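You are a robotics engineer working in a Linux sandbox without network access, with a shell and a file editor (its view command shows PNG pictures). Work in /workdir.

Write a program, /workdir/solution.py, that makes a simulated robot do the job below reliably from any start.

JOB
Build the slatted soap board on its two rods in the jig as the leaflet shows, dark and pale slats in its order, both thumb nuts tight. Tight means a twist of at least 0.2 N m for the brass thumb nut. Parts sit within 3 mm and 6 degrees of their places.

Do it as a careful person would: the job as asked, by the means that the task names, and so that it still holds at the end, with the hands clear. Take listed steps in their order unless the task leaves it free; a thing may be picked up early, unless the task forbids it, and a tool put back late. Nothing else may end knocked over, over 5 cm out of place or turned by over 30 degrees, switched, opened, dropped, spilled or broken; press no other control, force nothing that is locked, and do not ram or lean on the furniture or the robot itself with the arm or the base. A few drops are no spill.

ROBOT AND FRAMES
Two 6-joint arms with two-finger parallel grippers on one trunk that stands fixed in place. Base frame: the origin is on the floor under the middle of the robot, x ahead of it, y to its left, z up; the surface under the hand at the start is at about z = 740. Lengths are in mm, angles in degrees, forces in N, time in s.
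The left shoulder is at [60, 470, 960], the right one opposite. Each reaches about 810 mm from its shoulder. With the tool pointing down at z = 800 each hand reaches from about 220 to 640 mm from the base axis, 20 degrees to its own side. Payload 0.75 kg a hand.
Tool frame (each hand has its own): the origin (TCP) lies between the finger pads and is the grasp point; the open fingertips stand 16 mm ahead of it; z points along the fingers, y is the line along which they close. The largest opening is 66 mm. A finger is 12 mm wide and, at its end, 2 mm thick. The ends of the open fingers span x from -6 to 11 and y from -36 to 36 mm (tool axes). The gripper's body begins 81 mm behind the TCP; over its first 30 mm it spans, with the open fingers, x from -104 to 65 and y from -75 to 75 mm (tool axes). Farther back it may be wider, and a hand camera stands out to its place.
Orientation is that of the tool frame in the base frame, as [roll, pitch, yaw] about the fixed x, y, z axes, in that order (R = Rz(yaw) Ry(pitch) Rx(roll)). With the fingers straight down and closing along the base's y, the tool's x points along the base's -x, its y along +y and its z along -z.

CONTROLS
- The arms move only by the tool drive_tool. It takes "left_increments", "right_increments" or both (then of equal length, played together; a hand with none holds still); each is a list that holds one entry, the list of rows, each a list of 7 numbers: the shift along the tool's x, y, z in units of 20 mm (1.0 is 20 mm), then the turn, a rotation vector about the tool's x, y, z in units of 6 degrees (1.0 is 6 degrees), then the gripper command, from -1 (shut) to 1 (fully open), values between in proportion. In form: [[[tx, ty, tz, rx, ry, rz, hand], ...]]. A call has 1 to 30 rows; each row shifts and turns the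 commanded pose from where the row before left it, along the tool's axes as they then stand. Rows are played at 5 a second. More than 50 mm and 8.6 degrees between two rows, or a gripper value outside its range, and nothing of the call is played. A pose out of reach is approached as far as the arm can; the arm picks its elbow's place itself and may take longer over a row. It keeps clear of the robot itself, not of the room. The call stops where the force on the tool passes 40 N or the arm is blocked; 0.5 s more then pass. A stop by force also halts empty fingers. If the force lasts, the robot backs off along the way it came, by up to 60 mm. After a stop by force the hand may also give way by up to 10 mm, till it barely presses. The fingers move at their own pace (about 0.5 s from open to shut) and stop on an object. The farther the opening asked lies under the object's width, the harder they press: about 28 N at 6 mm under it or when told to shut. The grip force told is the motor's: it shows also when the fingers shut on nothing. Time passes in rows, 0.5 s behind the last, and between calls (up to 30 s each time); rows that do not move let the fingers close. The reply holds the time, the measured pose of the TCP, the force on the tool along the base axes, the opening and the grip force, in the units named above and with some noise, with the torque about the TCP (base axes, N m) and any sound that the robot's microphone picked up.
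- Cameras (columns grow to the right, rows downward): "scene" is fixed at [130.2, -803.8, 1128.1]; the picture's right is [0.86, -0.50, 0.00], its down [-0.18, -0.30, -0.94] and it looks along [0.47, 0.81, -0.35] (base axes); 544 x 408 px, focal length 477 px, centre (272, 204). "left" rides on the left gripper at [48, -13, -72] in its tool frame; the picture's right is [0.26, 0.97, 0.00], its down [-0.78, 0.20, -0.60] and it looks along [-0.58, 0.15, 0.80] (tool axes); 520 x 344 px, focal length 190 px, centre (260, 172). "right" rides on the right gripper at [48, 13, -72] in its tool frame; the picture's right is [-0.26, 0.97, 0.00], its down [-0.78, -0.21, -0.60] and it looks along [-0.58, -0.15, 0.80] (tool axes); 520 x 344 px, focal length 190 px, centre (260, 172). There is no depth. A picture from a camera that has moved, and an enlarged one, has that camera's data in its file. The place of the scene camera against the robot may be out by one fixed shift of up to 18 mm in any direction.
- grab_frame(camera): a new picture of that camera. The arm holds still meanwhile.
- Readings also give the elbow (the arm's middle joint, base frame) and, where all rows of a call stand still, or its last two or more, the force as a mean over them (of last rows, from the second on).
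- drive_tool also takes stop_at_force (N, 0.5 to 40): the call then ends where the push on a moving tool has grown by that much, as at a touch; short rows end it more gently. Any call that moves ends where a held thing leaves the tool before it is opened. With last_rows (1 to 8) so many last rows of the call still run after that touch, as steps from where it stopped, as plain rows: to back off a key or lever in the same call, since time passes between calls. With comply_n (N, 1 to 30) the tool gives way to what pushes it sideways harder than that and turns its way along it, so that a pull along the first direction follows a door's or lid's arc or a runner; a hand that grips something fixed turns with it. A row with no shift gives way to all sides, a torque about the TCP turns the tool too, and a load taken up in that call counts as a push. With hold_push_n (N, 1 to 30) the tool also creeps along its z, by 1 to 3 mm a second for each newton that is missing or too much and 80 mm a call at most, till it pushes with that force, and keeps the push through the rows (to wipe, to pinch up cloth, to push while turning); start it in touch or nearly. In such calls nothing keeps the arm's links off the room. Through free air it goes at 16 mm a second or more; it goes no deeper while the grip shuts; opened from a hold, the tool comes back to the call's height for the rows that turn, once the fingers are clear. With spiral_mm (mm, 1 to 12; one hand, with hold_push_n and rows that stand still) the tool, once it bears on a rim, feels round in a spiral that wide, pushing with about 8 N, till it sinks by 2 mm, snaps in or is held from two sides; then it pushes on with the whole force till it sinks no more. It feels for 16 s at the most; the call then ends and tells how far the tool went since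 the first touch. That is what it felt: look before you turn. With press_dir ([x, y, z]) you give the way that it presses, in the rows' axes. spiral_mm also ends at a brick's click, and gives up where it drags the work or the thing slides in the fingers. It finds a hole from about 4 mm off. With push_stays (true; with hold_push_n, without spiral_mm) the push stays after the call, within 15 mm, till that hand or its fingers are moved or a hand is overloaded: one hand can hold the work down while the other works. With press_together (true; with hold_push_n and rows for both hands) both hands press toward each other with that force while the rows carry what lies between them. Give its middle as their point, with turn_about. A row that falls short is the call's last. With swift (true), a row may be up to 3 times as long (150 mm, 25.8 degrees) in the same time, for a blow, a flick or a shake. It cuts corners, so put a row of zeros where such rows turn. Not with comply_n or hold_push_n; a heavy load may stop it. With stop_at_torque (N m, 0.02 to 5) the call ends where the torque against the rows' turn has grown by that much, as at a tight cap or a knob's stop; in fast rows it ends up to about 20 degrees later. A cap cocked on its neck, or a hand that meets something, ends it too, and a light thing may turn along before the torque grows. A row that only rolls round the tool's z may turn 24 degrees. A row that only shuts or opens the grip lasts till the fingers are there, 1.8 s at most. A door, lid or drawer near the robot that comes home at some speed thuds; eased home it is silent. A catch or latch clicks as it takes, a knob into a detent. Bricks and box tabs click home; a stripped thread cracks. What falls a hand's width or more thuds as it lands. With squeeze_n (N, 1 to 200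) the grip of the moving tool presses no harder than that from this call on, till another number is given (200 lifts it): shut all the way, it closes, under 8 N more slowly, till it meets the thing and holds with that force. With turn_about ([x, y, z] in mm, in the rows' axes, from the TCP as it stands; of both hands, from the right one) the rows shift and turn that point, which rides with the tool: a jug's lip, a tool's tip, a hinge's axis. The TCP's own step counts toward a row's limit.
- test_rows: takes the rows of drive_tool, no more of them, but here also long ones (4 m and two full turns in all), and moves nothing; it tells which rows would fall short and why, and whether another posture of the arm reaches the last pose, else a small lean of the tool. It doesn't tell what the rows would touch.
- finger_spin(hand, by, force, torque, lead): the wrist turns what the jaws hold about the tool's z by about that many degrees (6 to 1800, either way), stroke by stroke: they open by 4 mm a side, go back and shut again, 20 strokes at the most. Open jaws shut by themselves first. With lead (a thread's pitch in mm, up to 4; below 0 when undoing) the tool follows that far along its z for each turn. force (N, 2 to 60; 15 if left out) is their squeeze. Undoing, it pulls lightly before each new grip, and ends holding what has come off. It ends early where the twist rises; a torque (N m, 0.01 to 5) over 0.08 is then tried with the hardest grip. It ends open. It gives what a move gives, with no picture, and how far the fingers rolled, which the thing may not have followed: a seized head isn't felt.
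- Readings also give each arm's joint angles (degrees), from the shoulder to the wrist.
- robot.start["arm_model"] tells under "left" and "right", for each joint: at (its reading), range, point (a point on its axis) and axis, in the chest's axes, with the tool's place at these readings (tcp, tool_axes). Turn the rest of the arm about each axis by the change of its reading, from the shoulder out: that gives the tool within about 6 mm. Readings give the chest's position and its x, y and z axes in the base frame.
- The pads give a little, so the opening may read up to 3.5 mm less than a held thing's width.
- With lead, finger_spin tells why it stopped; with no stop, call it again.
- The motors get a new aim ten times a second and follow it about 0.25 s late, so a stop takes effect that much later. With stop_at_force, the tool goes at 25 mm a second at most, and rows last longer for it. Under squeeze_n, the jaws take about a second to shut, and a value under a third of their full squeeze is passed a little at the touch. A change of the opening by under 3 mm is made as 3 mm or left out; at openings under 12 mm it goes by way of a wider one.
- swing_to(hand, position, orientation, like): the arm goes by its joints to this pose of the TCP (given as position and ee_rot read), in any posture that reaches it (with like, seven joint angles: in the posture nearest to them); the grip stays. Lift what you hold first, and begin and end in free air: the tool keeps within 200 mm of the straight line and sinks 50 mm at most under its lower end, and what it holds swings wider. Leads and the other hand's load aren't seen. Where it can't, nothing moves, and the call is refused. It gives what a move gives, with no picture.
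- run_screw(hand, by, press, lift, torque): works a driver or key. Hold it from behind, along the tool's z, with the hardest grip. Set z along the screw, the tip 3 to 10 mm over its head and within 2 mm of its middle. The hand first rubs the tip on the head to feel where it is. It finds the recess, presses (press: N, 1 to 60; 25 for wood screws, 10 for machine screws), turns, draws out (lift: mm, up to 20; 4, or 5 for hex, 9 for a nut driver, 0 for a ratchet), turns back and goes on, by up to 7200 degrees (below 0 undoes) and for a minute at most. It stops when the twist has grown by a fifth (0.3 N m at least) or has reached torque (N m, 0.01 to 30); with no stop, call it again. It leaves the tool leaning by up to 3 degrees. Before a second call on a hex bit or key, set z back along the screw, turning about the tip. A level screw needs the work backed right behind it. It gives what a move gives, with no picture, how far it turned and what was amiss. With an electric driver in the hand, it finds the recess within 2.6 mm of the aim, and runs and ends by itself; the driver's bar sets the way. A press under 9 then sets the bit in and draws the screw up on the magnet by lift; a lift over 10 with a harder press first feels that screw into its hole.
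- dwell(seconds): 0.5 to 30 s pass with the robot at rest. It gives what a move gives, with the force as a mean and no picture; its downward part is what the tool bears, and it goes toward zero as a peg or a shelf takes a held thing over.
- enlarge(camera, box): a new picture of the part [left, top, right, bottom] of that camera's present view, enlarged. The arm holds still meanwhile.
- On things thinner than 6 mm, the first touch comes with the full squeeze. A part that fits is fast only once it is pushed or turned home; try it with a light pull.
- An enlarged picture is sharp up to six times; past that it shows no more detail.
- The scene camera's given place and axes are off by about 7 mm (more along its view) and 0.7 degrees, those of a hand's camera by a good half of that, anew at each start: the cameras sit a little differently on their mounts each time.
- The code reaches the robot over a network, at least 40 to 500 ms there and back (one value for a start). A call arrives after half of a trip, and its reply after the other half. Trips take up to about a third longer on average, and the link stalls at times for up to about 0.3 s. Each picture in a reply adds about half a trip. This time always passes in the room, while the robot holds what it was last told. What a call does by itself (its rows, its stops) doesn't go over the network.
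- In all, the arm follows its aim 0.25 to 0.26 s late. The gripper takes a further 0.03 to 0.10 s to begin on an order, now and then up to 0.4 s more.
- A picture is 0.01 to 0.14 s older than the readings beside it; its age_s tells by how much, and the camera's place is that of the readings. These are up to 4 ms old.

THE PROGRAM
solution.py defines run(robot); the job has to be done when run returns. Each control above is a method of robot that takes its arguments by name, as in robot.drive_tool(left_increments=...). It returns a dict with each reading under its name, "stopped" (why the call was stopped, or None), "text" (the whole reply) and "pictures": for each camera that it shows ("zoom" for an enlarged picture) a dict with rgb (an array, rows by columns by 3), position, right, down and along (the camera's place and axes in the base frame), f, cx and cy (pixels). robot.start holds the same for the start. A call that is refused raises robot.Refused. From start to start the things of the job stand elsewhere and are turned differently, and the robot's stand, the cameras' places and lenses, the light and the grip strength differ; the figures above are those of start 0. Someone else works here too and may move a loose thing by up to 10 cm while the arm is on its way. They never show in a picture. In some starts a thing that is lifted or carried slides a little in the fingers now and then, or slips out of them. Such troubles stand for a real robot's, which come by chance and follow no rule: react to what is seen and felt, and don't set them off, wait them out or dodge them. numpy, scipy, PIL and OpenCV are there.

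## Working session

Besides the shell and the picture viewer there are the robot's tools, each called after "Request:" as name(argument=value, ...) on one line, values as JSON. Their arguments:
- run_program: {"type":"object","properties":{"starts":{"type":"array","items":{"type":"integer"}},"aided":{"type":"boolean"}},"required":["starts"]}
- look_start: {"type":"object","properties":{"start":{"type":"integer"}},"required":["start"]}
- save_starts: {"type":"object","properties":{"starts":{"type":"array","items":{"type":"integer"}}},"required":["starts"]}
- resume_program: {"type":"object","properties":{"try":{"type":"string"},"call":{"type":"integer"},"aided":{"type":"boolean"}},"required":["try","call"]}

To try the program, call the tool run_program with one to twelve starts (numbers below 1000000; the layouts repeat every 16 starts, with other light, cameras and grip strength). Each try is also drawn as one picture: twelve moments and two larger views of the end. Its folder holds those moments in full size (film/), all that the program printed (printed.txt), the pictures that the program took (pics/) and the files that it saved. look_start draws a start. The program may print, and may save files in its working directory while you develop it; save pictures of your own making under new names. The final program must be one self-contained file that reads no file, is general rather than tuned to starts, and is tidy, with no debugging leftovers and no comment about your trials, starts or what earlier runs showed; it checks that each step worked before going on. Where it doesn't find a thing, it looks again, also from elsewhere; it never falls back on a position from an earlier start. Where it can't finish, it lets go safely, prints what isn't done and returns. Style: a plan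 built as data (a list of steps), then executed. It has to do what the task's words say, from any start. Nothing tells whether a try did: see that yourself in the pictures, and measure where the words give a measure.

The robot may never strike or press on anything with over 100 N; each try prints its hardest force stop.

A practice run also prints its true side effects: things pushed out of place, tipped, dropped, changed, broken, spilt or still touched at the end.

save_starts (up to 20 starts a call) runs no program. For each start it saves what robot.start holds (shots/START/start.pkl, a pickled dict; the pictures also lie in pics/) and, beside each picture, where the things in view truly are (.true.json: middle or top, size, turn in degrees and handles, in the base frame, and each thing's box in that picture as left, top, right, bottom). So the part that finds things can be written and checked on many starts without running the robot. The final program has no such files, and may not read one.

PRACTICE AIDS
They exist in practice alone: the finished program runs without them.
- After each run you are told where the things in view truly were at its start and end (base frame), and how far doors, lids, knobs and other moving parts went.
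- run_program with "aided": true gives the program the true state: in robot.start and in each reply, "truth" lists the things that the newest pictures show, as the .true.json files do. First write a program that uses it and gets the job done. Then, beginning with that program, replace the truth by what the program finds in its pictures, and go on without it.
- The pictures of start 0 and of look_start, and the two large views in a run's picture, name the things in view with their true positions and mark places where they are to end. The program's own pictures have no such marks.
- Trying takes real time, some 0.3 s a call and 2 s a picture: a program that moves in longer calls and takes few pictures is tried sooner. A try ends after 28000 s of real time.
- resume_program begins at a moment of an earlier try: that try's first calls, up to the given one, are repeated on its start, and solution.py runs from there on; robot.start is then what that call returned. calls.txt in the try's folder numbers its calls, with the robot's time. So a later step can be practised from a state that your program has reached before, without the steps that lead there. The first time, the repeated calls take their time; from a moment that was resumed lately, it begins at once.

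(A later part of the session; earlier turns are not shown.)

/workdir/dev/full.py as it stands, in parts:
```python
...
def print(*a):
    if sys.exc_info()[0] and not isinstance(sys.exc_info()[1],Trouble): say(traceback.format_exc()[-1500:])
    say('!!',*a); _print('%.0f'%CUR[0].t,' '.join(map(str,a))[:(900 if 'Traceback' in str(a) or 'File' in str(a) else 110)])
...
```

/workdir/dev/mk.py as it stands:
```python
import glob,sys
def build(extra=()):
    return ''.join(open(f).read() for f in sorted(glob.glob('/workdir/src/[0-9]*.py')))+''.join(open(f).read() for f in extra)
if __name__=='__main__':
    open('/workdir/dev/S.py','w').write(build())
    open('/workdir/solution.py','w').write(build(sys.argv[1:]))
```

```bash
cd /workdir; cat src/80_skills* src/90_job*
```

```text
# ---------------------------------------------------------------------------------------------
# Taking, threading and letting go

SUNK, CAUGHT = 3.5, 1.2         # how far under the tip a hole is surely on, and a nut's thread takes
TAPS = ((0, 0), (0, 0), (0, 1.3), (0, -1.3), (1.3, 0), (-1.3, 0))
TIGHT, FIRM = 0.2, 0.1          # N m: the twist that the job asks for, and one that is more than friction
BEARING = 1.0                   # by which the hand bears down on a nut
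GRIP_PLAY = {"spacer": (2.0, 0.5, 1.5, 1.0, 5.0, 0.1), "nut": (2.0, 0.5, 1.5, 1.0, 2.0, 0.1),
             "slat": (3.0, 0.8, 2.0, 0.7, 2.5, 0.8), "handle": (3.0, 0.8, 2.0, 3.0, 3.0, 1.2)}


class Missing(Trouble):
    """A part is not where it was."""


class Reconsider(Trouble):
    """A step has to be planned anew, but nothing has got lost."""


def tip_under(hole):
    return np.array([0.0, np.sign(hole[1]) * HOLE_AT, ROD_TOP])


def grips(arm, part):
    """Whether the fingers stand as wide as a part."""
    return -4.5 < arm.opening - part.width < 2.0


def holds(arm):
    return arm.load is not None and grips(arm, arm.load)


def check_hold(arm):
    if not holds(arm):
        raise Missing(f"the {arm.load.kind} is not between the fingers")


def measure_grip(arm, pictures):
    """Finds how the load lies in the fingers."""
    part = arm.load
    check_hold(arm)
    lever = np.eye(6)
    lever[:3, 3:] = np.radians(np.cross(np.eye(3), -carry(inverse(arm.grip), PINCH))).T
    cover = lever @ np.diag(np.square(GRIP_PLAY[part.kind])) @ lever.T
    frame, share = fit_part(part, pictures, cover, tries=4)
    if share < 0.6:
        frame, share = fit_part(part, pictures, 6 * cover, tries=12)
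    if share < 0.45:
        raise Trouble(f"the {part.kind} in the hand cannot be made out")
    part.frame, arm.grip = frame, inverse(arm.tool()) @ frame


def take(cell, move):
    """Looks closely at a part and grips it."""
    arm, part = move.arm, move.part
    cell.make_way(arm, [move.taken @ move.style, move.course[0] @ move.style])
    cell.travel(arm, move.approach, move.opening)
    marks = [part.centre] if part.kind in ROUND else carry(part.frame, [[-HOLE_AT, 0, 5], [HOLE_AT, 0, 5]])
    cell.setbacks.append(part.centre.copy())
    pictures, first_look = cell.gaze(arm.hand, marks), not part.inspected
    part.inspected = True
    if settle_part(part, pictures, 2.5) < 0.5:
        raise Missing(f"the {part.kind} is not where it was")
    frames = part.frame @ symmetries(part.kind, 2)
    taken = frames[np.linalg.norm((frames - move.taken)[:, :3, :3], axis=(1, 2)).argmin()]
    tool = taken @ move.style
    if (angle_between(taken[:3, 2], move.taken[:3, 2]) > 10 or cell.clearance(
            arm, arm.joints(tool[None], arm.q), move.opening, cell.obstacles(arm, [part])).min() < -2.5):
        if first_look:
            cell.setbacks.pop()
        raise Reconsider(f"the {part.kind} lies otherwise")
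    if np.linalg.norm((drawn_back(tool) - arm.tool())[:3, 3]) > 6:
        arm.go(arm.line(drawn_back(tool, 20)))
    arm.settle(tool, PINCH, 1.3, tries=3)
    arm.set_jaws(0.0)
    cell.loose.remove(part)
    middle = carry(inverse(arm.tool()), carry(taken, carry(move.style, PINCH) * [1, 0, 1]))
    arm.load, arm.grip = part, shifted(inverse(arm.tool()) @ taken, -middle[1] * Y)
    check_hold(arm)
    cell.setbacks.pop()


def draw_back(*arms):
    follow({arm: arm.slide(arm.tool()[:3, 2] * -42 + 8 * Z) for arm in arms}, 25.0, free=False)


def let_go(arm, *helpers):
    """Opens the fingers and draws them back, together with a helping hand."""
    arm.set_jaws(min(arm.opening + 11, OPEN))
    arm.load = None
    draw_back(arm, *helpers)


def shift(cell, move):
    """Lays the held part down on the mat."""
    arm, part = move.arm, move.part
    cell.make_way(arm, [move.course[0] @ move.style])
    cell.travel(arm, arm.joints(move.course[0] @ inverse(arm.grip), move.arrival), lead=arm.slide(35 * Z))
    measure_grip(arm, cell.gaze(arm.hand, [carry(arm.tool(), PINCH)]))
    arm.put(move.course[-1], free=False)
    let_go(arm)
    cell.loose.append(part)
    if settle_part(part, cell.gaze(arm.hand, [part.centre]), 4.0) < 0.5:
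        raise Missing(f"the {part.kind} did not stay where it was laid")


def spot_from_above(cell, hand, hole):
    """Brings a hand's camera over the rod that belongs to a hole."""
    tip = tip_under(hole)
    cell.hover(cell.arms[hand], tip * [1, 1.25, 1] + 65 * Z, -90 * np.sign(tip[1]), OPEN)


def staging_posture(cell, move):
    """A posture that holds the load just beside the tips of the rods."""
    arm, part, entry = move.arm, move.part, move.course[0]
    side, gap = np.sign(cell.calibration.mount(arm.hand)[1, 3] * move.style[1, 1]), part.width / 2 + 12
    asides = ([[-gap - 1, 0, 2], [0, -side * gap, 2], [0, side * gap, 2], [gap, 0, 2]] if part.kind in ROUND else
              [[along, way * side * (gap - 1), 4] for way in (-1, 1) for along in (-12, -30)])
    rise = max(0.0, ROD_TOP + ENTRY - carry(entry, part.own_holes())[0, 2])
    for aside in asides + [[0, 0, 8]]:
        q = arm.joints(shifted(entry @ pose(aside), rise * Z) @ inverse(arm.grip), move.arrival)
        if joint_rooms(q).min() > -2:
            return q
    raise Trouble(f"the {arm.hand} arm does not reach the rods")


def line_up(cell, move):
    """Holds the load where the cameras see both it and the rods; returns which hand sees which hole."""
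    arm, part = move.arm, move.part
    lead = arm.slide(35 * Z) if part.centre[2] < MAT_Z + 30 else ()
    if part.kind not in ROUND:
        cell.park(OTHER[arm.hand])
    cell.travel(arm, staging_posture(cell, move), lead=lead)
    check_hold(arm)
    holes = part.holes()
    first = int(np.argmin(holes @ arm.tool()[:3, 2]))
    watchers = [(arm.hand, first)]
    if part.kind not in ROUND:
        spot_from_above(cell, OTHER[arm.hand], holes[1 - first])
        watchers.append((OTHER[arm.hand], 1 - first))
    pictures = []
    for hand, hole in watchers:
        tip = tip_under(holes[hole])
        pictures += cell.gaze(hand, [0.6 * (holes[hole] + HEIGHT[part.kind] * Z) + 0.4 * tip], tip=tip)
    measure_grip(arm, pictures)
    return watchers


def watch(cell, arm, watchers):
    """Measures the grip anew, from close views of the holes."""
    tops = arm.load.holes() + HEIGHT[arm.load.kind] * Z
    measure_grip(arm, [picture for hand, hole in watchers for picture in cell.gaze(
        hand, [tops[hole]], whole=hand == arm.hand and arm.load.kind == "handle")])


def with_holes_at(part, entry, heights):
    """The pose of a part in line with the rods, with its holes so high over their tips."""
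    holes = part.own_holes()
    slope = np.degrees(np.arcsin((heights[0] - heights[-1]) / (2 * HOLE_AT)))
    frame = entry @ pose(rotation=spin(1, slope))
    return shifted(frame, carry(entry, holes.mean(0)) * [1, 1, 0] + (ROD_TOP + np.mean(heights)) * Z
                   - carry(frame, holes.mean(0)))


def is_on(part, hole):
    """Whether a hole of the load has gone over the tip of its rod."""
    miss = part.holes()[hole] - tip_under(part.holes()[hole])
    depth, play = (-0.7, 1.8) if part.kind == "nut" else (SUNK, 4.0)
    return miss[2] < -depth and np.hypot(miss[0], miss[1]) < play


def enter(cell, move, watchers, hole, over, under):
    """Sets one hole of the load over its rod's tip and lowers it, until it goes on."""
    arm, part, entry = move.arm, move.part, move.course[0]
    alone = hole == watchers[0][1]
    for aside in TAPS:
        aside = entry[:3, :2] @ aside * (part.kind != "nut")
        high, low = (shifted(with_holes_at(part, entry, heights), aside) for heights in (over, under))
        arm.settle(high @ inverse(arm.grip), carry(arm.grip, part.own_holes()[hole]), 1.0, free=alone)
        arm.put(low, 8.0, free=False)
        watch(cell, arm, watchers)
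        if is_on(part, hole):
            return
        rise = ROD_TOP + over[hole] - part.holes()[hole, 2]
        arm.put(shifted(part.frame, rise * Z) if alone else high, free=False)
    raise Trouble(f"the {part.kind} does not go on the rod")


def rests_at(cell, part, hands):
    """Whether the cameras of the hands, one for each hole, show a part in its place."""
    tops = part.holes() + HEIGHT[part.kind] * Z
    pictures = [picture for hand, hole in hands for picture in cell.gaze(hand, [tops[hole]])]
    frame, share = fit_part(part, pictures, np.diag([1.5, 1.5, 2.0, 2.0, 1.0, 0.5]) ** 2)
    play = [3.0, 3.0, 4.5 if part.kind == "handle" else 3.0]
    return share > 0.55 and np.all(np.abs(carry(frame, part.own_holes()) - part.holes()) < play)


def press_home(cell, slat):
    """Pushes both ends of a slat down together; that frees one that sticks aslant on the rods."""
    goals, shortest = {}, 0.0
    for arm in cell.arms.values():
        posture, goals[arm], short = plan_pressing(cell, arm, slat.centre[2] + SLAT[2])
        cell.travel(arm, posture, 0.0)
        shortest = max(shortest, short)
    with suppress(Trouble):
        follow({arm: arm.line(shifted(goal, shortest * Z)) for arm, goal in goals.items()}, 12.0, free=False)
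    draw_back(*goals)


def seen_from_above(cell, part):
    """Whether a part shows in its place when a camera is brought over each of its holes."""
    watchers = [("left" if hole[1] > 0 else "right", k) for k, hole in enumerate(part.holes())]
    if part.kind in ROUND:
        cell.park(OTHER[watchers[0][0]])
    for hand, hole in watchers:
        spot_from_above(cell, hand, part.holes()[hole])
    return rests_at(cell, part, watchers)


def confirm_seat(cell, watchers=()):
    """Looks whether the part that was let go on the rods has its place, and helps a slat to it."""
    part = cell.threaded
    seated = (watchers and rests_at(cell, part, watchers)) or seen_from_above(cell, part)
    for _ in range(2):
        if not seated and part.kind == "slat":
            press_home(cell, part)
            seated = seen_from_above(cell, part)
    cell.threaded = None
    if not seated:
        raise Missing(f"the {part.kind} has not come to its place")
    cell.stack.append(part)


def lead_down(cell, move, seat):
    """Leads a slat down the rods with the other hand on its far end, which keeps it from jamming."""
    arm, slat, helper = move.arm, move.part, cell.arms[OTHER[move.arm.hand]]
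    posture, seated, short = plan_pressing(cell, helper, seat[2, 3] + SLAT[2])
    cell.travel(helper, posture, 0.0)
    far = slat.holes()[np.argmax(slat.holes()[:, 1] * ROD_Y[helper.hand])]
    helper.go(helper.line(shifted(seated, (far[2] + SLAT[2] - seat[2, 3]) * Z)), 10.0, free=False)
    left = move.course[-1][2, 3] - seat[2, 3]
    follow({arm: arm.line(shifted(move.course[-1], max(short - left, 0) * Z) @ inverse(arm.grip)),
            helper: helper.line(shifted(seated, (max(short, left) - 1) * Z))}, 14.0, free=False)


def enter_both(cell, move, watchers):
    """Gets a slat or the handle over the tips aslant, one hole after the other."""
    first = watchers[0][1]
    order = 1 - 2 * first
    for _ in range(3):
        enter(cell, move, watchers, first, [4.0, 16.0][::order], [-7.0, 5.0][::order])
        enter(cell, move, watchers, 1 - first, [-7.0, 5.0][::order], [-7.5, -8.5][::order])
        if is_on(move.part, first):
            return
    raise Trouble(f"the {move.part.kind} does not go on both rods")


def thread(cell, move, seat):
    """Puts the held spacer, slat or handle on the rods, leads it down and lets it go."""
    arm, part = move.arm, move.part
    watchers = line_up(cell, move)
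    if part.kind in ROUND:
        enter(cell, move, watchers, 0, [4.0], [-8.0])
    else:
        enter_both(cell, move, watchers)
    with suppress(Trouble):
        if part.kind == "slat":
            lead_down(cell, move, seat)
        else:
            arm.put(move.course[-1], 22.0, free=False)
    cell.threaded = Part(part.kind, pose(seat[:3, 3], move.course[-1][:3, :3]), part.shade)
    let_go(*(cell.arms[hand] for hand, _ in watchers))
    confirm_seat(cell, watchers)


def stroke_angle(move):
    return angle_between(*move.course[[0, -1], :3, 0])


def stroke_path(move, grip, centre):
    """Postures that turn a nut at a place clockwise by one stroke."""
    turns = spin(2, np.linspace(0, -stroke_angle(move), 25)) @ move.course[0, :3, :3]
    path = move.arm.joints(pose(centre - BEARING * Z, turns) @ inverse(grip), move.arrival)
    if joint_rooms(path).min() < -7:
        raise Reconsider(f"the {move.arm.hand} arm cannot make the stroke")
    return path


def twist(move, path, opening, stepwise=False):
    """Makes a stroke; returns the torque about the rod that the arm tells after its last row, or each."""
    arm, felt = move.arm, {}
    commands = np.array(arm.steer(arm.paced(path[1:], int(stroke_angle(move) / 8 + 1.8)))[0])
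    for rows in np.array_split(np.arange(len(commands)), len(commands) if stepwise else 1):
        if arm.play(commands[rows], repeat(opening)):
            break
        reply, lever = arm.cell.reply, (arm.tool()[:3, 3] - move.part.centre) / 1000
        felt[rows[-1]] = (reply[arm.hand + "_wrist_torque"]
                          + np.cross(lever, reply[arm.hand + "_contact_force"]))[2]
    return felt


def stroke(move, opening, stepwise):
    """Opens the fingers, goes back, takes an opening and makes the next stroke about the nut."""
    arm = move.arm
    path = stroke_path(move, inverse(move.style), move.part.centre)
    back = path[np.abs(path - arm.q).max(1).argmin()::-1]
    back = arm.steer([arm.q, *arm.paced(back, arm.row_count(back, 44.0))])[0]
    stopped = arm.play(back[:1] + back + back[-1:] * 2, [move.opening] * (len(back) + 2) + [opening])
    if stopped or not (opening or grips(arm, move.part)):
        raise Reconsider("the nut is not between the fingers")
    return twist(move, path, opening, stepwise)


def start_nut(cell, move):
    """Sets the held nut on its rod and gives it a first turn."""
    arm, nut = move.arm, move.part
    watchers = line_up(cell, move)
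    enter(cell, move, watchers, 0, [4.0], [-4.0])
    caught = shifted(move.course[0], -CAUGHT * Z)
    with suppress(Trouble):
        twist(move, stroke_path(move, arm.grip, caught[:3, 3]), 0.0)
    cell.threaded = Part(nut.kind, caught)
    let_go(arm)
    confirm_seat(cell, watchers)


def run_down(move, seat):
    """Turns a nut, stroke by stroke, until it has stood firm in two of them and taken the full twist.

    A stroke with open fingers tells the share of the torque that is the arm's own friction.
    """
    nut, sink = move.part, PITCH * stroke_angle(move) / 360
    idle, firm = stroke(move, move.opening, stepwise=True), 0
    needed = int((nut.centre[2] - seat[2, 3]) / sink) + 2
    for count in range(needed + 6):
        told = stroke(move, 0.0, stepwise=firm > 0 or count >= needed)
        felt = [told[row] - idle[row] for row in told if row in idle]
        nut.centre[2] = max(nut.centre[2] - sink, seat[2, 3])
        firm = firm + 1 if not felt or np.mean(felt) > FIRM else 0
        if firm >= 2 and len(felt) > 3 and max(felt) >= TIGHT:
            return max(felt)
    raise Reconsider("the nut does not take the twist")


def turn_tight(cell, move, seat):
    """Turns the nut on a rod down to its seat and tight."""
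    arm, nut = move.arm, move.part
    cell.make_way(arm, move.course @ move.style)
    cell.travel(arm, move.approach, move.opening)
    if not rests_at(cell, nut, [(arm.hand, 0)]):
        raise Reconsider("the nut cannot be made out on its rod")
    try:
        arm.go(arm.line(pose(nut.centre, move.taken[:3, :3]) @ move.style))
        torque = run_down(move, seat)
    finally:
        let_go(arm)
    nut.frame = seat.copy()
    if not rests_at(cell, nut, [(arm.hand, 0)]):
        raise Reconsider("the nut has not come down to its place")
    print(f"A thumb nut has taken a twist of about {torque:.2f} N m.")


# ---------------------------------------------------------------------------------------------
# The job

SLAT_ORDER = ("pale", "dark", "dark", "pale", "dark")       # on the dark slat that lies in the jig


def assembly():
    """The parts in their seats, in the leaflet's order."""
    parts, level, across = [], MAT_Z + HEIGHT["slat"], spin(2, 90)
    layers = [layer for shade in SLAT_ORDER for layer in (("spacer", ""), ("slat", shade))]
    for kind, shade in layers + [("handle", ""), ("nut", "")]:
        for y in ROD_Y.values() if kind in ROUND else [0.0]:
            parts.append(Part(kind, pose([0, y, level - UNDERSIDE[kind]], across), shade))
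        level += HEIGHT[kind]
    return parts


def from_jig(part):
    return np.hypot(part.centre[0], max(abs(part.centre[1]) - SLAT[0], 0))


def look_around(cell):
    cell.survey()


def clear_jig(cell):
    """Moves the parts aside that the growing stack would shut in."""
    seats = assembly()
    for part in [part for part in cell.loose if from_jig(part) < 150]:
        last = max(k for k, seat in enumerate(seats) if seat.kind == part.kind)
        later = copy(cell)
        later.stack = seats[:last]
        move = plan_threading(later, part, seats[last].frame)
        if not move or (from_jig(part) < 90 and not move.handy):
            move = plan_shift(cell, part, seats[last].frame, later.stack)
            if move and not cell.failures(part):
                take(cell, move)
                shift(cell, move)


def fetch(cell, seat):
    """Takes a part for a seat; one that lies awkwardly is first laid down at a better place."""
    parts = [part for part in cell.loose if (part.kind, part.shade) == (seat.kind, seat.shade)]
    parts.sort(key=lambda part: (cell.failures(part), part.awkward, from_jig(part)))
    for _, alike in groupby(parts, cell.failures):
        moves = {}
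        for part in alike:
            move = moves[part] = plan_threading(cell, part, seat.frame)
            part.awkward = not (move and move.handy)
            if not part.awkward:
                take(cell, move)
                return move
        for part, move in moves.items():
            detour = plan_shift(cell, part, seat.frame)
            if detour:
                take(cell, detour)
                shift(cell, detour)
                move = plan_threading(cell, part, seat.frame)
            if move:
                take(cell, move)
                return move
    raise Missing(f"no {seat.kind} is to be had")


def fit(cell, seat):
    if cell.threaded:
        confirm_seat(cell)
    elif seat.kind == "nut":
        start_nut(cell, fetch(cell, seat))
    else:
        thread(cell, fetch(cell, seat), seat.frame)


def tighten(cell, seat):
    nut = min(cell.stack, key=lambda part: (part.kind != "nut", np.linalg.norm(part.centre - seat.centre)))
    turn_tight(cell, plan_strokes(cell, nut, seat.frame), seat.frame)


def retire(cell):
    for hand in cell.arms:
        cell.park(hand)


def empty_hands(cell):
    """Lays down what the hands hold and draws them back from what they have lost."""
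    for arm in cell.arms.values():
        move = holds(arm) and plan_laying(cell, arm)
        if move:
            shift(cell, move)
        elif arm.load:
            let_go(arm)


@dataclass
class Step:
    text: str
    action: object
    arguments: tuple = ()
    attempts: int = 7
    vital: bool = True              # whether the later steps depend on it


def steps_for(seat):
    rod = {y: f"the {side} rod" for side, y in ROD_Y.items()}.get(seat.centre[1], "both rods")
    if seat.kind == "nut":
        return [Step(f"put a thumb nut on {rod}", fit, (seat,)),
                Step(f"turn the thumb nut on {rod} tight", tighten, (seat,), 3, False)]
    name = f"{seat.shade} {seat.kind}".strip()
    return [Step(f"put a {name} on {rod} at {seat.centre[2]:.0f} mm", fit, (seat,))]


PLAN = [Step("find the parts", look_around),
        Step("move aside what the stack would shut in", clear_jig, (), 3, False),
        *chain(*map(steps_for, assembly())),
        Step("draw the hands clear", retire)]


def carry_out(cell, step):
    """Tries a step until it has worked; returns whether it has."""
    for _ in range(step.attempts):
        try:
            if cell.unsure:
                empty_hands(cell)
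                cell.survey()
            step.action(cell, *step.arguments)
            return True
        except Exception as trouble:
            print(f"{step.text}: {trouble}")
            cell.unsure |= not isinstance(trouble, Reconsider)
    return False


def run(robot):
    cell, undone = Cell(robot), []
    for index, step in enumerate(PLAN):
        if carry_out(cell, step):
            continue
        if step.vital:
            undone += PLAN[index:-1]
            for ending in (empty_hands, retire):
                with suppress(Exception):
                    ending(cell)
            break
        undone.append(step)
    print("Not done: " + "; ".join(step.text for step in undone) if undone else
          "The soap board is built and both thumb nuts are tight.")
```

```bash
cd /workdir; cat src/60_cell* src/70_plans*; cat dev/logrobot.py dev/full.py
```

```text
# ---------------------------------------------------------------------------------------------
# The workplace

SURVEY = {"right": [(-40, -260), (-205, -250), (-190, -30), (5, -20)],
          "left": [(-30, 300), (-200, 310), (-90, 440)]}
SURVEY_HEIGHT, SURVEY_ASIDE = 942.0, [(0, 0), (-20, 30), (-5, -35)]
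PARKING = {"right": (-60.0, -400.0, 980.0), "left": (-60.0, 380.0, 980.0)}


class Cell:
    """The robot and all that is known of its workplace."""

    def __init__(self, robot):
        self.robot, self.calibration = robot, Calibration(robot.start)
        self.arms = {hand: Arm(self, hand) for hand in SHOULDER}
        self.loose, self.stack, self.surveys = [], [], 0
        self.threaded = None        # a part that was let go on the rods and is yet to be checked
        self.unsure = False         # whether things may lie otherwise than listed
        self.setbacks = []          # places at which a part could not be taken
        for hand in ("right", "left"):
            self.arms[hand].read(robot.start)
            self.interpret(hand, robot.start["pictures"][hand])

    def call(self, name, **arguments):
        try:
            reply = getattr(self.robot, name)(**arguments)
        except self.robot.Refused as refusal:
            for arm in self.arms.values():
                arm.command = None
            raise Trouble(f"{name} was refused: {refusal}") from refusal
        if "left_position" in reply:
            self.reply = reply
            for arm in self.arms.values():
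                arm.read(reply)
        return reply

    # --- What is where

    def failures(self, part):
        return sum(np.linalg.norm(place - part.centre) < 15 for place in self.setbacks)

    def rod_boxes(self):
        return [upright_box([-ROD_RADIUS, y - ROD_RADIUS, MAT_Z], [ROD_RADIUS, y + ROD_RADIUS, ROD_TOP])
                for y in ROD_Y.values()]

    def jig_boxes(self):
        return [upright_box([-RAIL[0], -RAIL[1], MAT_Z], [*RAIL, JIG_TOP]),
                upright_box([-STOP[0], -STOP[2], MAT_Z], [STOP[0], STOP[2], JIG_TOP]),
                upright_box([-SLAT[1], -SLAT[0], MAT_Z], [SLAT[1], SLAT[0], MAT_Z + 2 * SLAT[2]])]

    def stack_boxes(self, skip=()):
        return [box for part in self.stack if part not in skip for box in part.boxes()]

    def room_boxes(self):
        """The table, the mat, the leaflet and the robot's own stand."""
        stand, half = upright_box([-300, -700, 0], [STAND_FRONT, 700, STAND_TOP])
        return [upright_box([TABLE_FRONT, -900, 680], [700, 900, TABLE_Z]),
                upright_box([*MAT_LOW, 700], [*MAT_HIGH, MAT_Z]),
                (pose([LEAFLET_FRONT, 0, TABLE_Z], spin(1, 12)) @ pose([60, 10, 160]),
                 np.array([60.0, 250.0, 160.0])),
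                (inverse(self.calibration.jig()) @ stand, half)]

    def arm_boxes(self, arm):
        """Boxes about an arm's hand, forearm and load."""
        tool, opening = arm.tool(), arm.opening / 2 + 22
        points = carry(inverse(self.calibration.jig()), linkage(arm.hand, arm.q)[0])
        along = unit(points[3] - points[2])
        across = unit(np.cross(along, Z))
        boxes = [(pose(points[2:4].mean(0), np.column_stack([along, across, np.cross(along, across)])),
                  np.array([FOREARM / 2 + 30, 38, 38]))]
        for low, high in (([-28, -opening, -78], [29, opening, 16]), ([-25, -77, -104], [70, 77, -72]),
                          ([-116, -30, -200], [35, 30, -95])):
            frame, half = upright_box(low, high)
            boxes.append((tool @ frame, half))
        return boxes + (arm.load.boxes() if arm.load else [])

    def obstacles(self, arm, skip=(), alone=False):
        """All that an arm can hit; alone leaves out the other arm, which can make way."""
        loose = [(frame, half + [1.5, 1.5, 0]) for part in self.loose if part not in skip
                 for frame, half in part.boxes()]
        other = [(frame, half + 12) for frame, half in self.arm_boxes(self.arms[OTHER[arm.hand]])]
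        return (self.room_boxes() + self.jig_boxes() + self.rod_boxes() + self.stack_boxes(skip)
                + loose + ([] if alone else other))

    def clearance(self, arm, q, opening, boxes, load=False):
        """Least distance of the arm in each posture, with or without its load, from the boxes."""
        tools, spheres = arm.tool(q), hand_spheres(arm.hand, opening)
        if load and arm.load:
            held = part_spheres(arm.load)
            spheres = np.vstack([spheres, np.column_stack([carry(arm.grip, held[:, :3]), held[:, 3]])])
        joints = carry(inverse(self.calibration.jig()), linkage(arm.hand, q)[0])
        forearm = np.linspace(joints[:, 2], joints[:, 3], 8, axis=1)
        return distances(np.hstack([carry(tools, spheres[:, :3]), forearm]),
                         np.r_[spheres[:, 3], np.full(8, 38.0)], boxes)

    # --- Looking

    def landmarks(self, eye):
        slats = [MAT_Z] + [part.centre[2] - SLAT[2] for part in self.stack if part.kind == "slat"]
        low = np.array([-SLAT[1], -SLAT[0], MAT_Z])
        base = box_outline(low, -low * [1, 1, 0] + (MAT_Z + 2 * SLAT[2]) * Z, eye, WOOD, NOT_WOOD,
                           (0, 1), 3, 4, False)
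        return [(mat_edges(eye), np.inf), (jig_edges(eye), 16.0)] + [(base, 20.0)] * (len(slats) == 1)

    def cover_up(self, picture):
        """Mask of what may stand before the landmarks."""
        arm = self.arms[picture.hand]
        boxes = self.arm_boxes(self.arms[OTHER[arm.hand]]) + self.rod_boxes()
        mask = boxes_outline(picture, boxes, 2)
        for part in self.loose + self.stack + [arm.load] * bool(arm.load):
            mask |= part.outline(picture, 3)
        return mask

    def interpret(self, hand, data):
        arm, picture = self.arms[hand], Picture(data, hand, self.calibration.gains[hand])
        self.calibration.absorb(picture, arm.q, arm.opening, self.landmarks, self.cover_up)
        arm.q = picture.q
        arm.carry_load()
        picture.hidden |= boxes_outline(picture, self.arm_boxes(self.arms[OTHER[hand]])[:4])
        picture.blockers = self.jig_boxes() + self.rod_boxes() + [
            box for part in self.stack if part.kind == "slat" for box in part.boxes()]
        return picture

    def view(self, hand):
        """A stand-in for the picture that a hand's camera would take now."""
        picture = Picture(self.robot.start["pictures"][hand])
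        picture.camera = self.arms[hand].tool() @ self.calibration.mount(hand)
        return picture

    def look(self, hand, at=None, zoom=3.0):
        """A picture from a hand's camera, enlarged about a point if one is given."""
        if at is None:
            return self.interpret(hand, self.call("grab_frame", camera=hand)["pictures"][hand])
        whole = self.view(hand)
        size = np.round(whole.size / zoom)
        corner = np.clip(np.round(whole.project(at) - size / 2), 0, whole.size - size)
        box = [int(value) for value in (*corner, *(corner + size))]
        return self.interpret(hand, self.call("enlarge", camera=hand, box=box)["pictures"]["zoom"])

    def gaze(self, hand, points, whole=True, tip=None):
        """Pictures of a hand's camera: the whole view and enlarged ones of those points that it shows.

        If the last of them shows the tip of the given rod, that sharpens the calibration.
        """
        pictures, view = [self.look(hand)] if whole else [], self.view(hand)
        for point in points:
            if view.local(point)[2] > 30 and view.shows(view.project(point), 12):
                zoom = np.clip(np.linalg.norm(view.local(point)) / 38, 3.0, 6.0)
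                pictures.append(self.look(hand, point, zoom))
        if tip is not None and len(pictures) > whole:
            seen = find_tip(pictures[-1], tip)
            if seen is not None and np.linalg.norm(seen - tip) < 2.5:
                self.calibration.pin(pictures[-1], seen, tip)
                self.arms[hand].carry_load()
        for picture in pictures:
            picture.camera = pictures[-1].camera
        return pictures

    # --- Getting about

    def choose(self, arm, tools, cost, opening, boxes, air, load=False):
        """The cheapest row of tool poses that the arm can follow with enough air.

        Returns its index and its first posture, or None.
        """
        q = np.concatenate([arm.joints(tools, way * np.ones(6)) for way in (1, -1)])
        cost = np.tile(cost, 2) + effort(q) + np.nan_to_num(np.abs(q[:, 0] - arm.q).max(-1)) / 150
        order = np.argsort(cost)[:min(np.isfinite(cost).sum(), 800)]
        for first in range(0, len(order), 20):
            batch = order[first:first + 20]
            gaps = self.clearance(arm, q[batch].reshape(-1, 6), opening, boxes, load)
            clear = batch[np.all(gaps.reshape(len(batch), -1) > air, axis=1)]
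            if len(clear):
                return clear[0] % len(tools), q[clear[0], 0]
        return None

    def travel(self, arm, goal, opening=None, lead=(), pace=44.0):
        """Takes the arm to a posture, after the lead, over all that stands in the way."""
        if not np.isfinite(goal).all():
            raise Trouble(f"the {arm.hand} arm does not reach that far")
        start = lead[-1] if len(lead) else arm.q
        boxes, wide = self.obstacles(arm), max(arm.opening, opening or 0)
        paths = [np.vstack([up, arch(up[-1], down[-1], lift), down[::-1]])
                 for up in arm.climbs(start) for down in arm.climbs(goal)
                 for lift in (0, 5, 10, 16, 24, 34, 45)]
        paths.sort(key=lambda path: arm.lengths(path)[-1])
        ends, best = self.clearance(arm, np.array([start, goal]), wide, boxes, True), (-np.inf, None)
        for path in map(kept_bent, chain(paths, detours(start, goal))):
            along = arm.lengths(path)
            needed = np.minimum(np.minimum(ends[0] - 1 + along / 4, ends[1] - 1 + (along[-1] - along) / 4), 14)
            spare = np.min(self.clearance(arm, path, wide, boxes, True) - needed)
            best = max(best, (spare, path), key=lambda option: option[0])
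            if spare >= 0:
                break
        if best[0] < -8:
            raise Trouble(f"no free way for the {arm.hand} arm")
        for side, leg in groupby(np.vstack([*lead, best[1]]), lambda q: np.sign(q[4])):
            leg = np.array(list(leg))
            if side and side * arm.q[4] < BENT / 3:
                arm.swing(leg[0])
            if side:
                arm.go(leg, pace, opening=opening)

    def hover(self, arm, point, heading, opening=None):
        """Puts the fingertips at about a point, with the camera looking down."""
        options = np.array([(heading + aside, tilt, rise) for aside in range(-75, 76, 15)
                            for tilt in (20, 28, 36, 44) for rise in (0, 30)])
        tools = pose(point + options[:, 2:] * Z, leaning(options[:, 0], options[:, 1])) @ pose(-PINCH)
        cost = ((options[:, 0] - heading) / 40) ** 2 + ((options[:, 1] - 36) / 14) ** 2 + options[:, 2] / 30
        best = self.choose(arm, tools[:, None], cost, OPEN, self.obstacles(arm), 12.0, True)
        if best is None:
            raise Trouble(f"the {arm.hand} arm cannot hover there")
        self.travel(arm, best[1], opening)

    def park(self, hand):
        if self.arms[hand].tool()[1, 3] / PARKING[hand][1] < 0.8:
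            self.hover(self.arms[hand], np.array(PARKING[hand]), 0)

    def make_way(self, arm, tools):
        """Parks the other arm if it is near any of the tool poses that this one is to take."""
        other = self.arms[OTHER[arm.hand]]
        side = np.sign(PARKING[other.hand][1])
        if side * other.tool()[1, 3] < max(side * tool[1, 3] for tool in tools) + 220:
            self.park(other.hand)

    def survey(self):
        """Looks over the mat, each time from slightly other places, and lists the loose parts anew."""
        aside, pictures = SURVEY_ASIDE[self.surveys % len(SURVEY_ASIDE)], []
        self.surveys += 1
        for hand in ("left", "right"):
            self.park(OTHER[hand])
            for place in SURVEY[hand]:
                self.hover(self.arms[hand], np.r_[np.add(place, aside), SURVEY_HEIGHT], 0, OPEN)
                pictures.append(self.look(hand))
        self.loose = find_parts(pictures, self.jig_boxes() + self.rod_boxes() + self.stack_boxes())
        self.unsure = False


# ---------------------------------------------------------------------------------------------
# Planning how a part is taken and where it goes

HOVER, ENTRY = 30.0, 7.0        # heights over a lying part and over the tip of a rod
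FINGER_GAP = {"spacer": 1.3, "nut": 3.5, "slat": 2.0, "handle": 21.0}   # over the part's underside


def symmetries(kind, step=15, flips=True):
    """Turns that leave a part looking the same."""
    turns = spin(2, np.arange(0, 360, step if kind in ROUND else 180))
    if kind == "spacer" and flips:
        turns = np.concatenate([turns, spin(0, 180) @ turns])
    return pose(rotation=turns)


def grasp_styles(kind, cramped=False):
    """Poses of the tool in a part's frame, and how much each of them is disliked."""
    if kind in ROUND:
        tilt, rise, out = combinations(range(-78, 79, 4), *([(2.5, 4), (0, 2)] if cramped else [(0, 2.5), [0]]))
        along = 4.4 * np.sin(np.radians(tilt)) + out * np.sign(tilt)
        cost = np.minimum(((tilt - 38) / 14) ** 2, 1.5 + np.abs(np.abs(tilt) - 38) / 15) + rise + out / 3
    elif kind == "slat":
        tilt, along = combinations(range(-56, 57, 4), (-116, -108, -100, -50, 0))
        rise, cost = 0.0, ((tilt - 36) / 25) ** 2 + np.abs(along + 108) / 25
    else:
        tilt, along = combinations(range(-56, 57, 4), (-18, 0, 18))
        rise, cost = 0.0, ((tilt - 32) / 25) ** 2 + np.abs(along - np.sign(tilt) * 6) / 40
    height = UNDERSIDE[kind] + FINGER_GAP[kind] + rise + 4.75 * np.abs(np.sin(np.radians(tilt)))
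    return pose(np.column_stack([along, 0 * along, height]), leaning(0, tilt)) @ pose(-PINCH), cost


def drawn_back(tool, distance=HOVER):
    """Tool poses raised as steeply as they can be without going along the line of the grip."""
    across = tool[..., :3, 1]
    return shifted(tool, distance * unit(Z - across[..., 2:] * across))


def stroke_courses(seat, strokes):
    """Rows of a nut's poses along one stroke, clockwise from above; long strokes cost less."""
    heading, stroke = combinations(range(0, 360, 10), strokes)
    turns = spin(2, heading[:, None] + stroke[:, None] * np.linspace(0.5, -0.5, 7))
    return seat @ pose(rotation=turns), 240 / stroke - 240 / max(strokes)


def threading_courses(kind, seat):
    """Rows of a part's poses from over the rods to where it is let go; low ones cost less."""
    entry = ROD_TOP + ENTRY - seat[2, 3] - UNDERSIDE[kind]
    if kind == "nut":
        return stroke_courses(shifted(seat, (entry - ENTRY) * Z), (45, 30))
    turned = seat @ symmetries(kind, 10, flips=False)
    drops = [drop for drop in (2, 15, 30, 45, 60) if drop < max(entry - 30, 3)]
< truncated lines 292-334 >
... """Least distance from the boxes of the bare hand in each pose."""
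    spheres = hand_spheres(hand, opening)
    return distances(carry(tools, spheres[:, :3]), spheres[:, 3], boxes)


def grasps(cell, arm, part, cramped):
    """Feasible grasps of a part, each as its turned frame, the tool in that, a cost and an opening."""
    styles, style_costs = grasp_styles(part.kind, cramped)
    frames = part.frame @ symmetries(part.kind, 5 if cramped else 15)
    tools = frames[:, None] @ styles
    tools = np.stack([tools, drawn_back(tools), drawn_back(tools, 90)], 2)
    costs = rough_effort(arm, tools[:, :, [1, 0, 2]]) + style_costs + 2 * np.abs(tools[:, :, 0, 2, 1])
    k, j = np.nonzero(np.isfinite(costs) & (tools[:, :, 0, 2, 2] < 0))
    boxes, found = cell.obstacles(arm, [part], alone=True), []
    for air, beside, above in [(8, -0.5, 0)] if cramped else [(14, 0.5, 12), (8, 0.5, 4)]:
        clear, least = np.arange(len(k)), np.full(len(k), 4.0)
        for stage, needed in enumerate((beside, above, above)):
            gaps = hand_gaps(arm.hand, tools[k[clear], j[clear], stage], part.width + air, boxes)
            least[clear] = np.minimum(least[clear], gaps)
            clear = clear[gaps > needed]
        extra = (14 - air) / 6 + (4 - least) * (air < 14)
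        found += [(frames[k[n]], styles[j[n]], costs[k[n], j[n]] + extra[n], part.width + air) for n in clear]
        k, j = np.delete(k, clear), np.delete(j, clear)
    return found


def grasp_options(cell, part):
    """The grasps of each arm; for a round part that is shut in, finer and tighter ones."""
    options = {arm: grasps(cell, arm, part, False) for arm in cell.arms.values()}
    if part.kind in ROUND and sum(map(len, options.values())) < 20:
        options = {arm: found + grasps(cell, arm, part, True) for arm, found in options.items()}
    return options


def plan_move(cell, arm, part, options, courses, course_costs):
    """The best way for an arm to take a part and lead it along one of the courses, or None."""
    boxes, ends, best = cell.obstacles(arm, [part], alone=True), {}, None
    styles = {style.tobytes(): style for _, style, *_ in options}
    leaving = {key: rough_effort(arm, courses @ style) + course_costs for key, style in styles.items()}
    for frame, style, cost, opening in sorted(
            options, key=lambda option: option[2] + leaving[option[1].tobytes()].min()):
        key, tool = style.tobytes(), frame @ style
        if not cost + leaving[key].min() < (best.cost - 0.3 if best else np.inf):
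            break
        if key not in ends:
            ends[key] = cell.choose(arm, courses @ style, course_costs, part.width + 8, boxes, 1.5)
        if ends[key] and (best is None or cost + leaving[key][ends[key][0]] < best.cost):
            start = cell.choose(arm, np.array([[drawn_back(tool), tool]]), [0.0], opening, boxes, -0.6)
            if start:
                course, arrival = ends[key]
                best = Move(arm, part, frame, style, opening, start[1], courses[course], arrival,
                            cost + leaving[key][course])
    return best


def best_move(cell, part, options, courses):
    """The better of the two arms' ways to lead a part along one of the courses, or None."""
    moves = [plan_move(cell, arm, part, options[arm], *courses) for arm in options]
    return min(filter(None, moves), key=lambda move: move.cost, default=None)


def plan_threading(cell, part, seat):
    """A way to take a part straight to its seat, or None."""
    return best_move(cell, part, grasp_options(cell, part), threading_courses(part.kind, seat))


def plan_strokes(cell, nut, seat):
    """The arm, the grasp and the longest stroke for turning a nut that is on its rod."""
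    courses, costs = stroke_courses(seat, (130, 110, 95, 80, 70, 60, 50, 40, 30))
    styles, style_costs = grasp_styles("nut")
    usable = (style_costs < 2.2) & (styles[:, 0, 2] > 0)
    styles, costs = styles[usable], (costs[:, None] + style_costs[usable] / 2).ravel()
    tools = (courses[:, None] @ styles[:, None]).reshape(-1, 7, 4, 4)
    tools = np.concatenate([drawn_back(tools[:, :1]), tools], 1)
    moves, opening = [], nut.width + 13
    for arm in cell.arms.values():
        best = cell.choose(arm, tools, costs, opening, cell.obstacles(arm, [nut], alone=True), 1.0)
        if best:
            course, style = courses[best[0] // len(styles)], styles[best[0] % len(styles)]
            moves.append(Move(arm, nut, course[0], style, opening, best[1], course, best[1], costs[best[0]]))
    if not moves:
        raise Trouble("no arm can turn the nut")
    return min(moves, key=lambda move: move.cost)


def pressing_tools(y, top, heading, tilt):
    """Poses in which shut fingertips touch the end of a slat from above."""
    height = top + 4.75 * np.abs(np.sin(np.radians(tilt)))
    points = np.stack(np.broadcast_arrays(0.0, np.sign(y) * (HOLE_AT + 19), height), -1)
    return pose(points, leaning(heading - 90 * np.sign(y), tilt)) @ pose(-PINCH)


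def plan_pressing(cell, arm, seat_top):
    """How an arm can push its end of a slat down the rods.

    Returns its first posture, its tool's pose on the seated slat and how far it stays short of that.
    """
    heading, tilt, short = combinations(range(-90, 91, 15), range(12, 61, 8), range(0, 61, 15))
    seated = pressing_tools(ROD_Y[arm.hand], seat_top, heading, tilt)
    rises = np.linspace(ROD_TOP + 35 - seat_top, short, 4, axis=1)
    cost = (heading / 50) ** 2 + ((tilt - 36) / 14) ** 2 + short / 10
    best = cell.choose(arm, pose(rises[..., None] * Z) @ seated[:, None], cost, 0.0,
                       cell.obstacles(arm, alone=True), 1.0)
    if best is None:
        raise Trouble(f"the {arm.hand} arm cannot press the slat down")
    return best[1], seated[best[0]], short[best[0]]


def free_spots(cell, part):
    """The part as it would lie at free places of the mat, the nearest to the robot's middle first."""
    headings = (0,) if part.kind in ROUND else range(0, 180, 30)
    x, y, heading = combinations(range(-160, 100, 25), range(-320, 390, 25), headings)
    frames = pose(np.column_stack([x, y, 0 * x + MAT_Z - UNDERSIDE[part.kind]]), spin(2, heading))
    spheres = part_spheres(part)
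    points = carry(frames, spheres[:, :3])
    boxes = cell.jig_boxes() + [box for other in cell.loose if other is not part for box in other.boxes()]
    free = ((distances(points, spheres[:, 3], boxes) > 24)
            & np.all((points[..., :2] > MAT_LOW + 20) & (points[..., :2] < MAT_HIGH - 20), (1, 2)))
    middle = carry(inverse(cell.calibration.jig()), [380.0, 0.0, MAT_Z])
    spots = []
    for frame in sorted(frames[free], key=lambda frame: np.linalg.norm((frame[:3, 3] - middle) * [2, 1, 0])):
        if all(np.linalg.norm(frame - spot.frame, axis=0) @ [80, 0, 0, 1] > 55 for spot in spots):
            spots.append(Part(part.kind, frame, part.shade))
    return spots


def plan_shift(cell, part, seat, stack=None):
    """A way to lay a part down where it is handy for its seat, or None.

    stack is what will be on the rods by the time that it is needed.
    """
    later = copy(cell)
    later.stack, later.loose = stack or cell.stack, [other for other in cell.loose if other is not part]
    options = grasp_options(cell, part)
    for spot in free_spots(cell, part)[:8]:
        move = best_move(cell, part, options, resting_courses(part.kind, spot.frame))
        onward = move and plan_threading(later, spot, seat)
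        if onward and onward.handy:
            return move
    return None


def plan_laying(cell, arm):
    """A way to lay down what an arm holds, or None."""
    boxes = cell.obstacles(arm, alone=True)
    for spot in free_spots(cell, arm.load):
        courses, costs = resting_courses(spot.kind, spot.frame)
        best = cell.choose(arm, courses @ inverse(arm.grip), costs, spot.width + 8, boxes, 0.0)
        if best:
            return Move(arm, arm.load, arm.load.frame, inverse(arm.grip), arm.opening, arm.q,
                        courses[best[0]], best[1], 0.0)
    return None


import pickle, time, traceback
np.set_printoptions(precision=2, suppress=True, linewidth=170)
class Logged:
    def __init__(s, robot):
        s.r=robot; s.start=robot.start; s.Refused=robot.Refused; s.log=[]; s.n=0; s.t=0; s.truth=None; s.notes=[]
    def __getattr__(s, name):
        def f(**k):
            s.n+=1
            r=getattr(s.r,name)(**k); s.t=r.get('time_s',s.t); s.truth=r.get('truth',s.truth)
            s.log.append((name,k,{a:b for a,b in r.items() if a not in('pictures',)}))
            return r
        return f
    def save(s): pickle.dump((s.log,s.notes),open('log.pkl','wb'))
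BAND=[]
_lb=Arm.learn_band
def _learn(self,goal,way):
    BAND.append((self.hand,goal.copy(),way.copy(),self.q.copy(),self.aim(goal,way),self.load.kind if self.load else None)); _lb(self,goal,way)
Arm.learn_band=_learn
PICS=[]
_it=Cell.interpret
def _interp(self,hand,data):
    p=_it(self,hand,data); a=self.arms[hand]; p.n=self.robot.n
    PICS.append(dict(n=self.robot.n,hand=hand,camera=p.camera.copy(),tool=p.tool.copy(),q=p.q.copy(),opening=a.opening,counts=p.counts,state=self.calibration.state.copy(),load=(a.load.kind,a.grip.copy()) if a.load else None,gains=self.calibration.gains[hand]))
    return p
Cell.interpret=_interp
def guarded(job):
    def run(robot):
        R=Logged(robot)
        try: job(R)
        except Exception: print(traceback.format_exc()[-900:])
        R.save(); pickle.dump((BAND,PICS),open('band.pkl','wb')); print('end t',R.t,'calls',R.n)
    return run
VERBOSE=True
CUR=[None]
def say(*a):
    if VERBOSE: print('%.0f'%CUR[0].t,*a)
import sys,types
def _register():
    m=types.ModuleType(__name__); m.__dict__.update(globals()); sys.modules[__name__]=m
def checkpoint(c,name,*more):
    _register()
    R=c.robot; c.robot=None
    pickle.dump((c,more,R.start,R.n),open(f'ck_{name}.pkl','wb')); c.robot=R; print('CK',name,'call',R.n,'t',R.t)
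def restore(R,path):
    _register()
    c,more,start,n=pickle.load(open(path,'rb')); R.start=start; R.n=n; c.robot=R; return (c,*more)
def scene_box(c,point,zoom=6):
    p=Picture(c.robot.start['pictures']['scene']); x=p.project(carry(c.calibration.jig(),point)); size=np.round(p.size/zoom)
    lo=np.clip(np.round(x-size/2),0,p.size-size); return [int(v) for v in (*lo,*(lo+size))]
_init=Logged.__init__
def _init2(s,robot): _init(s,robot); CUR[0]=s
Logged.__init__=_init2
_mg=measure_grip
def measure_grip(arm,pictures):
    f=arm.load.frame.copy(); _mg(arm,pictures); d=inverse(f)@arm.load.frame
    say('  grip',arm.load.kind,'%.2f'%SHARE[0],d[:3,3].round(1),turn_of(d[:3,:3]).round(1),'holes',np.round([h-tip_under(h) for h in arm.load.holes()],1).tolist())
SHARE=[0]
_fp=fit_part
def fit_part(*a,**k):
    f,s=_fp(*a,**k); SHARE[0]=s; return f,s
_st=Arm.settle
def _settle(self,goal,point,tol,*a,**k):
    n=CUR[0].n; _st(self,goal,point,tol,*a,**k); say('  settle',CUR[0].n-n,(carry(self.tool(),point)-carry(goal,point)).round(1))
Arm.settle=_settle
_pin=Calibration.pin
def _pin2(self,picture,seen,true): say('  pin',picture.hand,(seen-true)[:2].round(1)); _pin(self,picture,seen,true)
Calibration.pin=_pin2
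_take=take
def take(cell,move):
    c0=move.part.centre.copy(); t=np.degrees(np.arctan2(move.style[0,2],-move.style[2,2]))
    say('take',move.part.kind,move.arm.hand,c0.round(),'tilt %.0f cost %.1f'%(t,move.cost)); _take(cell,move); say('  held %.1f'%move.arm.opening,(move.part.centre-c0).round(1))

_run=run
_co=carry_out
import os
FIRST=[0]
def carry_out(cell,step):
    k=[s is step for s in PLAN].index(True)
    if k>=FIRST[0]: checkpoint(cell,str(k))
    say('STEP',k,step.text); return _co(cell,step)
_cp=checkpoint
def checkpoint(c,name,*more):
    _register(); R=c.robot; c.robot=None
    pickle.dump((c,more,None,R.n),open(f'ck_{name}.pkl','wb')); c.robot=R; LOG.append(f'CK {name} call {R.n}')
    if not os.path.exists('start.pkl'): pickle.dump(R.start,open('start.pkl','wb'))
LOG=[]
def say(*a): LOG.append(' '.join(['%.0f #%d'%(CUR[0].t,CUR[0].n),*map(str,a)]))
_print=print
def print(*a):
    if sys.exc_info()[0] and not isinstance(sys.exc_info()[1],Trouble): say(traceback.format_exc()[-1500:])
    say('!!',*a); _print('%.0f'%CUR[0].t,' '.join(map(str,a))[:(900 if 'Traceback' in str(a) or 'File' in str(a) else 110)])
_sv=Cell.survey
def _survey(self):
    _sv(self); n=[sum(p.kind==k for p in self.loose) for k in('slat','handle','nut','spacer')]
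    say('survey',n,[(p.kind[:2]+p.shade[:1],*p.centre.round().astype(int).tolist()) for p in self.loose])
Cell.survey=_survey
_sp=settle_part
def settle_part(part,pictures,doubt):
    s=_sp(part,pictures,doubt)
    if any(p.f>300 for p in pictures): say('  close fit',part.kind,'%.2f'%s,part.centre.round(1),'lean %.0f'%angle_between(part.frame[:3,2],Z))
    return s
_ra=rests_at
LAST=[None]
_fp2=fit_part
FITS=[]
def fit_part(part,pictures,cover,tries=3):
    LAST[0]=_fp2(part,pictures,cover,tries)
    if any(p.f>300 for p in pictures): FITS.append(dict(n=CUR[0].n,kind=part.kind,frame=part.frame.copy(),cover=cover,tries=tries,pics=[(p.n,p.camera.copy(),p.blockers) for p in pictures],by=sys._getframe(1).f_code.co_name,result=LAST[0]))
    return LAST[0]
_ld=lead_down
def lead_down(cell,move,seat):
    try: _ld(cell,move,seat)
    except Trouble as t: say('  lead_down',t); raise
    finally: say('  led',(move.part.centre-seat[:3,3]).round(1),'planned %.0f'%(move.course[-1][2,3]-seat[2,3]),'open',move.arm.opening,[(carry(a.tool(),PINCH)-seat[:3,3]).round(1) for a in cell.arms.values()])
_ph=press_home
def press_home(*a): say('  press_home'); _ph(*a)
_sw=Arm.swing
def _swing(self,q):
    if abs(q-self.q).max()>1: say('  swing',self.hand,self.q.round(),q.round())
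    _sw(self,q)
Arm.swing=_swing
def rests_at(cell,part,hands):
    ok=_ra(cell,part,hands); f,s=LAST[0]; say('  rests',part.kind,ok,'%.2f'%s,(carry(f,part.own_holes())-part.holes()).round(1).tolist()); return ok
_tw=twist
def twist(move,path,opening,stepwise=False):
    f=_tw(move,path,opening,stepwise); arm=move.arm; r=arm.cell.reply
    say('  twist',opening,[int(100*v) for v in f.values()],r['stopped'] or '','open',arm.opening,'off',(arm.tool()-arm.tool(path[-1]))[:3,3].round(1)); return f
_sh=shift
def shift(cell,move): say('  shift to',move.course[-1][:3,3].round()); _sh(cell,move)
_ps=plan_strokes
def plan_strokes(*a):
    m=_ps(*a); say('  strokes',m.arm.hand,'%.0f'%angle_between(m.course[0,:3,0],m.course[-1,:3,0]),'tilt %.0f'%np.degrees(np.arcsin(m.style[0,2]))); return m
def job(R):
    _run(R)
def run(robot):
    R=Logged(robot)
    try: job(R)
    except Exception: print(traceback.format_exc()[-900:])
    for n,(name,k,r) in enumerate(R.log):
        for line in r.get('text','').split('\n'):
            if any(w in line for w in('thud','crack','sound','click')) : print('call',n+1,line[:150])
    R.save(); pickle.dump((BAND,PICS),open('band.pkl','wb')); pickle.dump(FITS,open('fits.pkl','wb')); open('log.txt','w').write('\n'.join(LOG)+'\n')
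```

```bash
cd /workdir/dev; python3 mk.py logrobot.py full.py; python3 -c "print([ (s,s%16) for s in (1009,1010,1012,1014)])"
```

```text
[(1009, 1), (1010, 2), (1012, 4), (1014, 6)]
```

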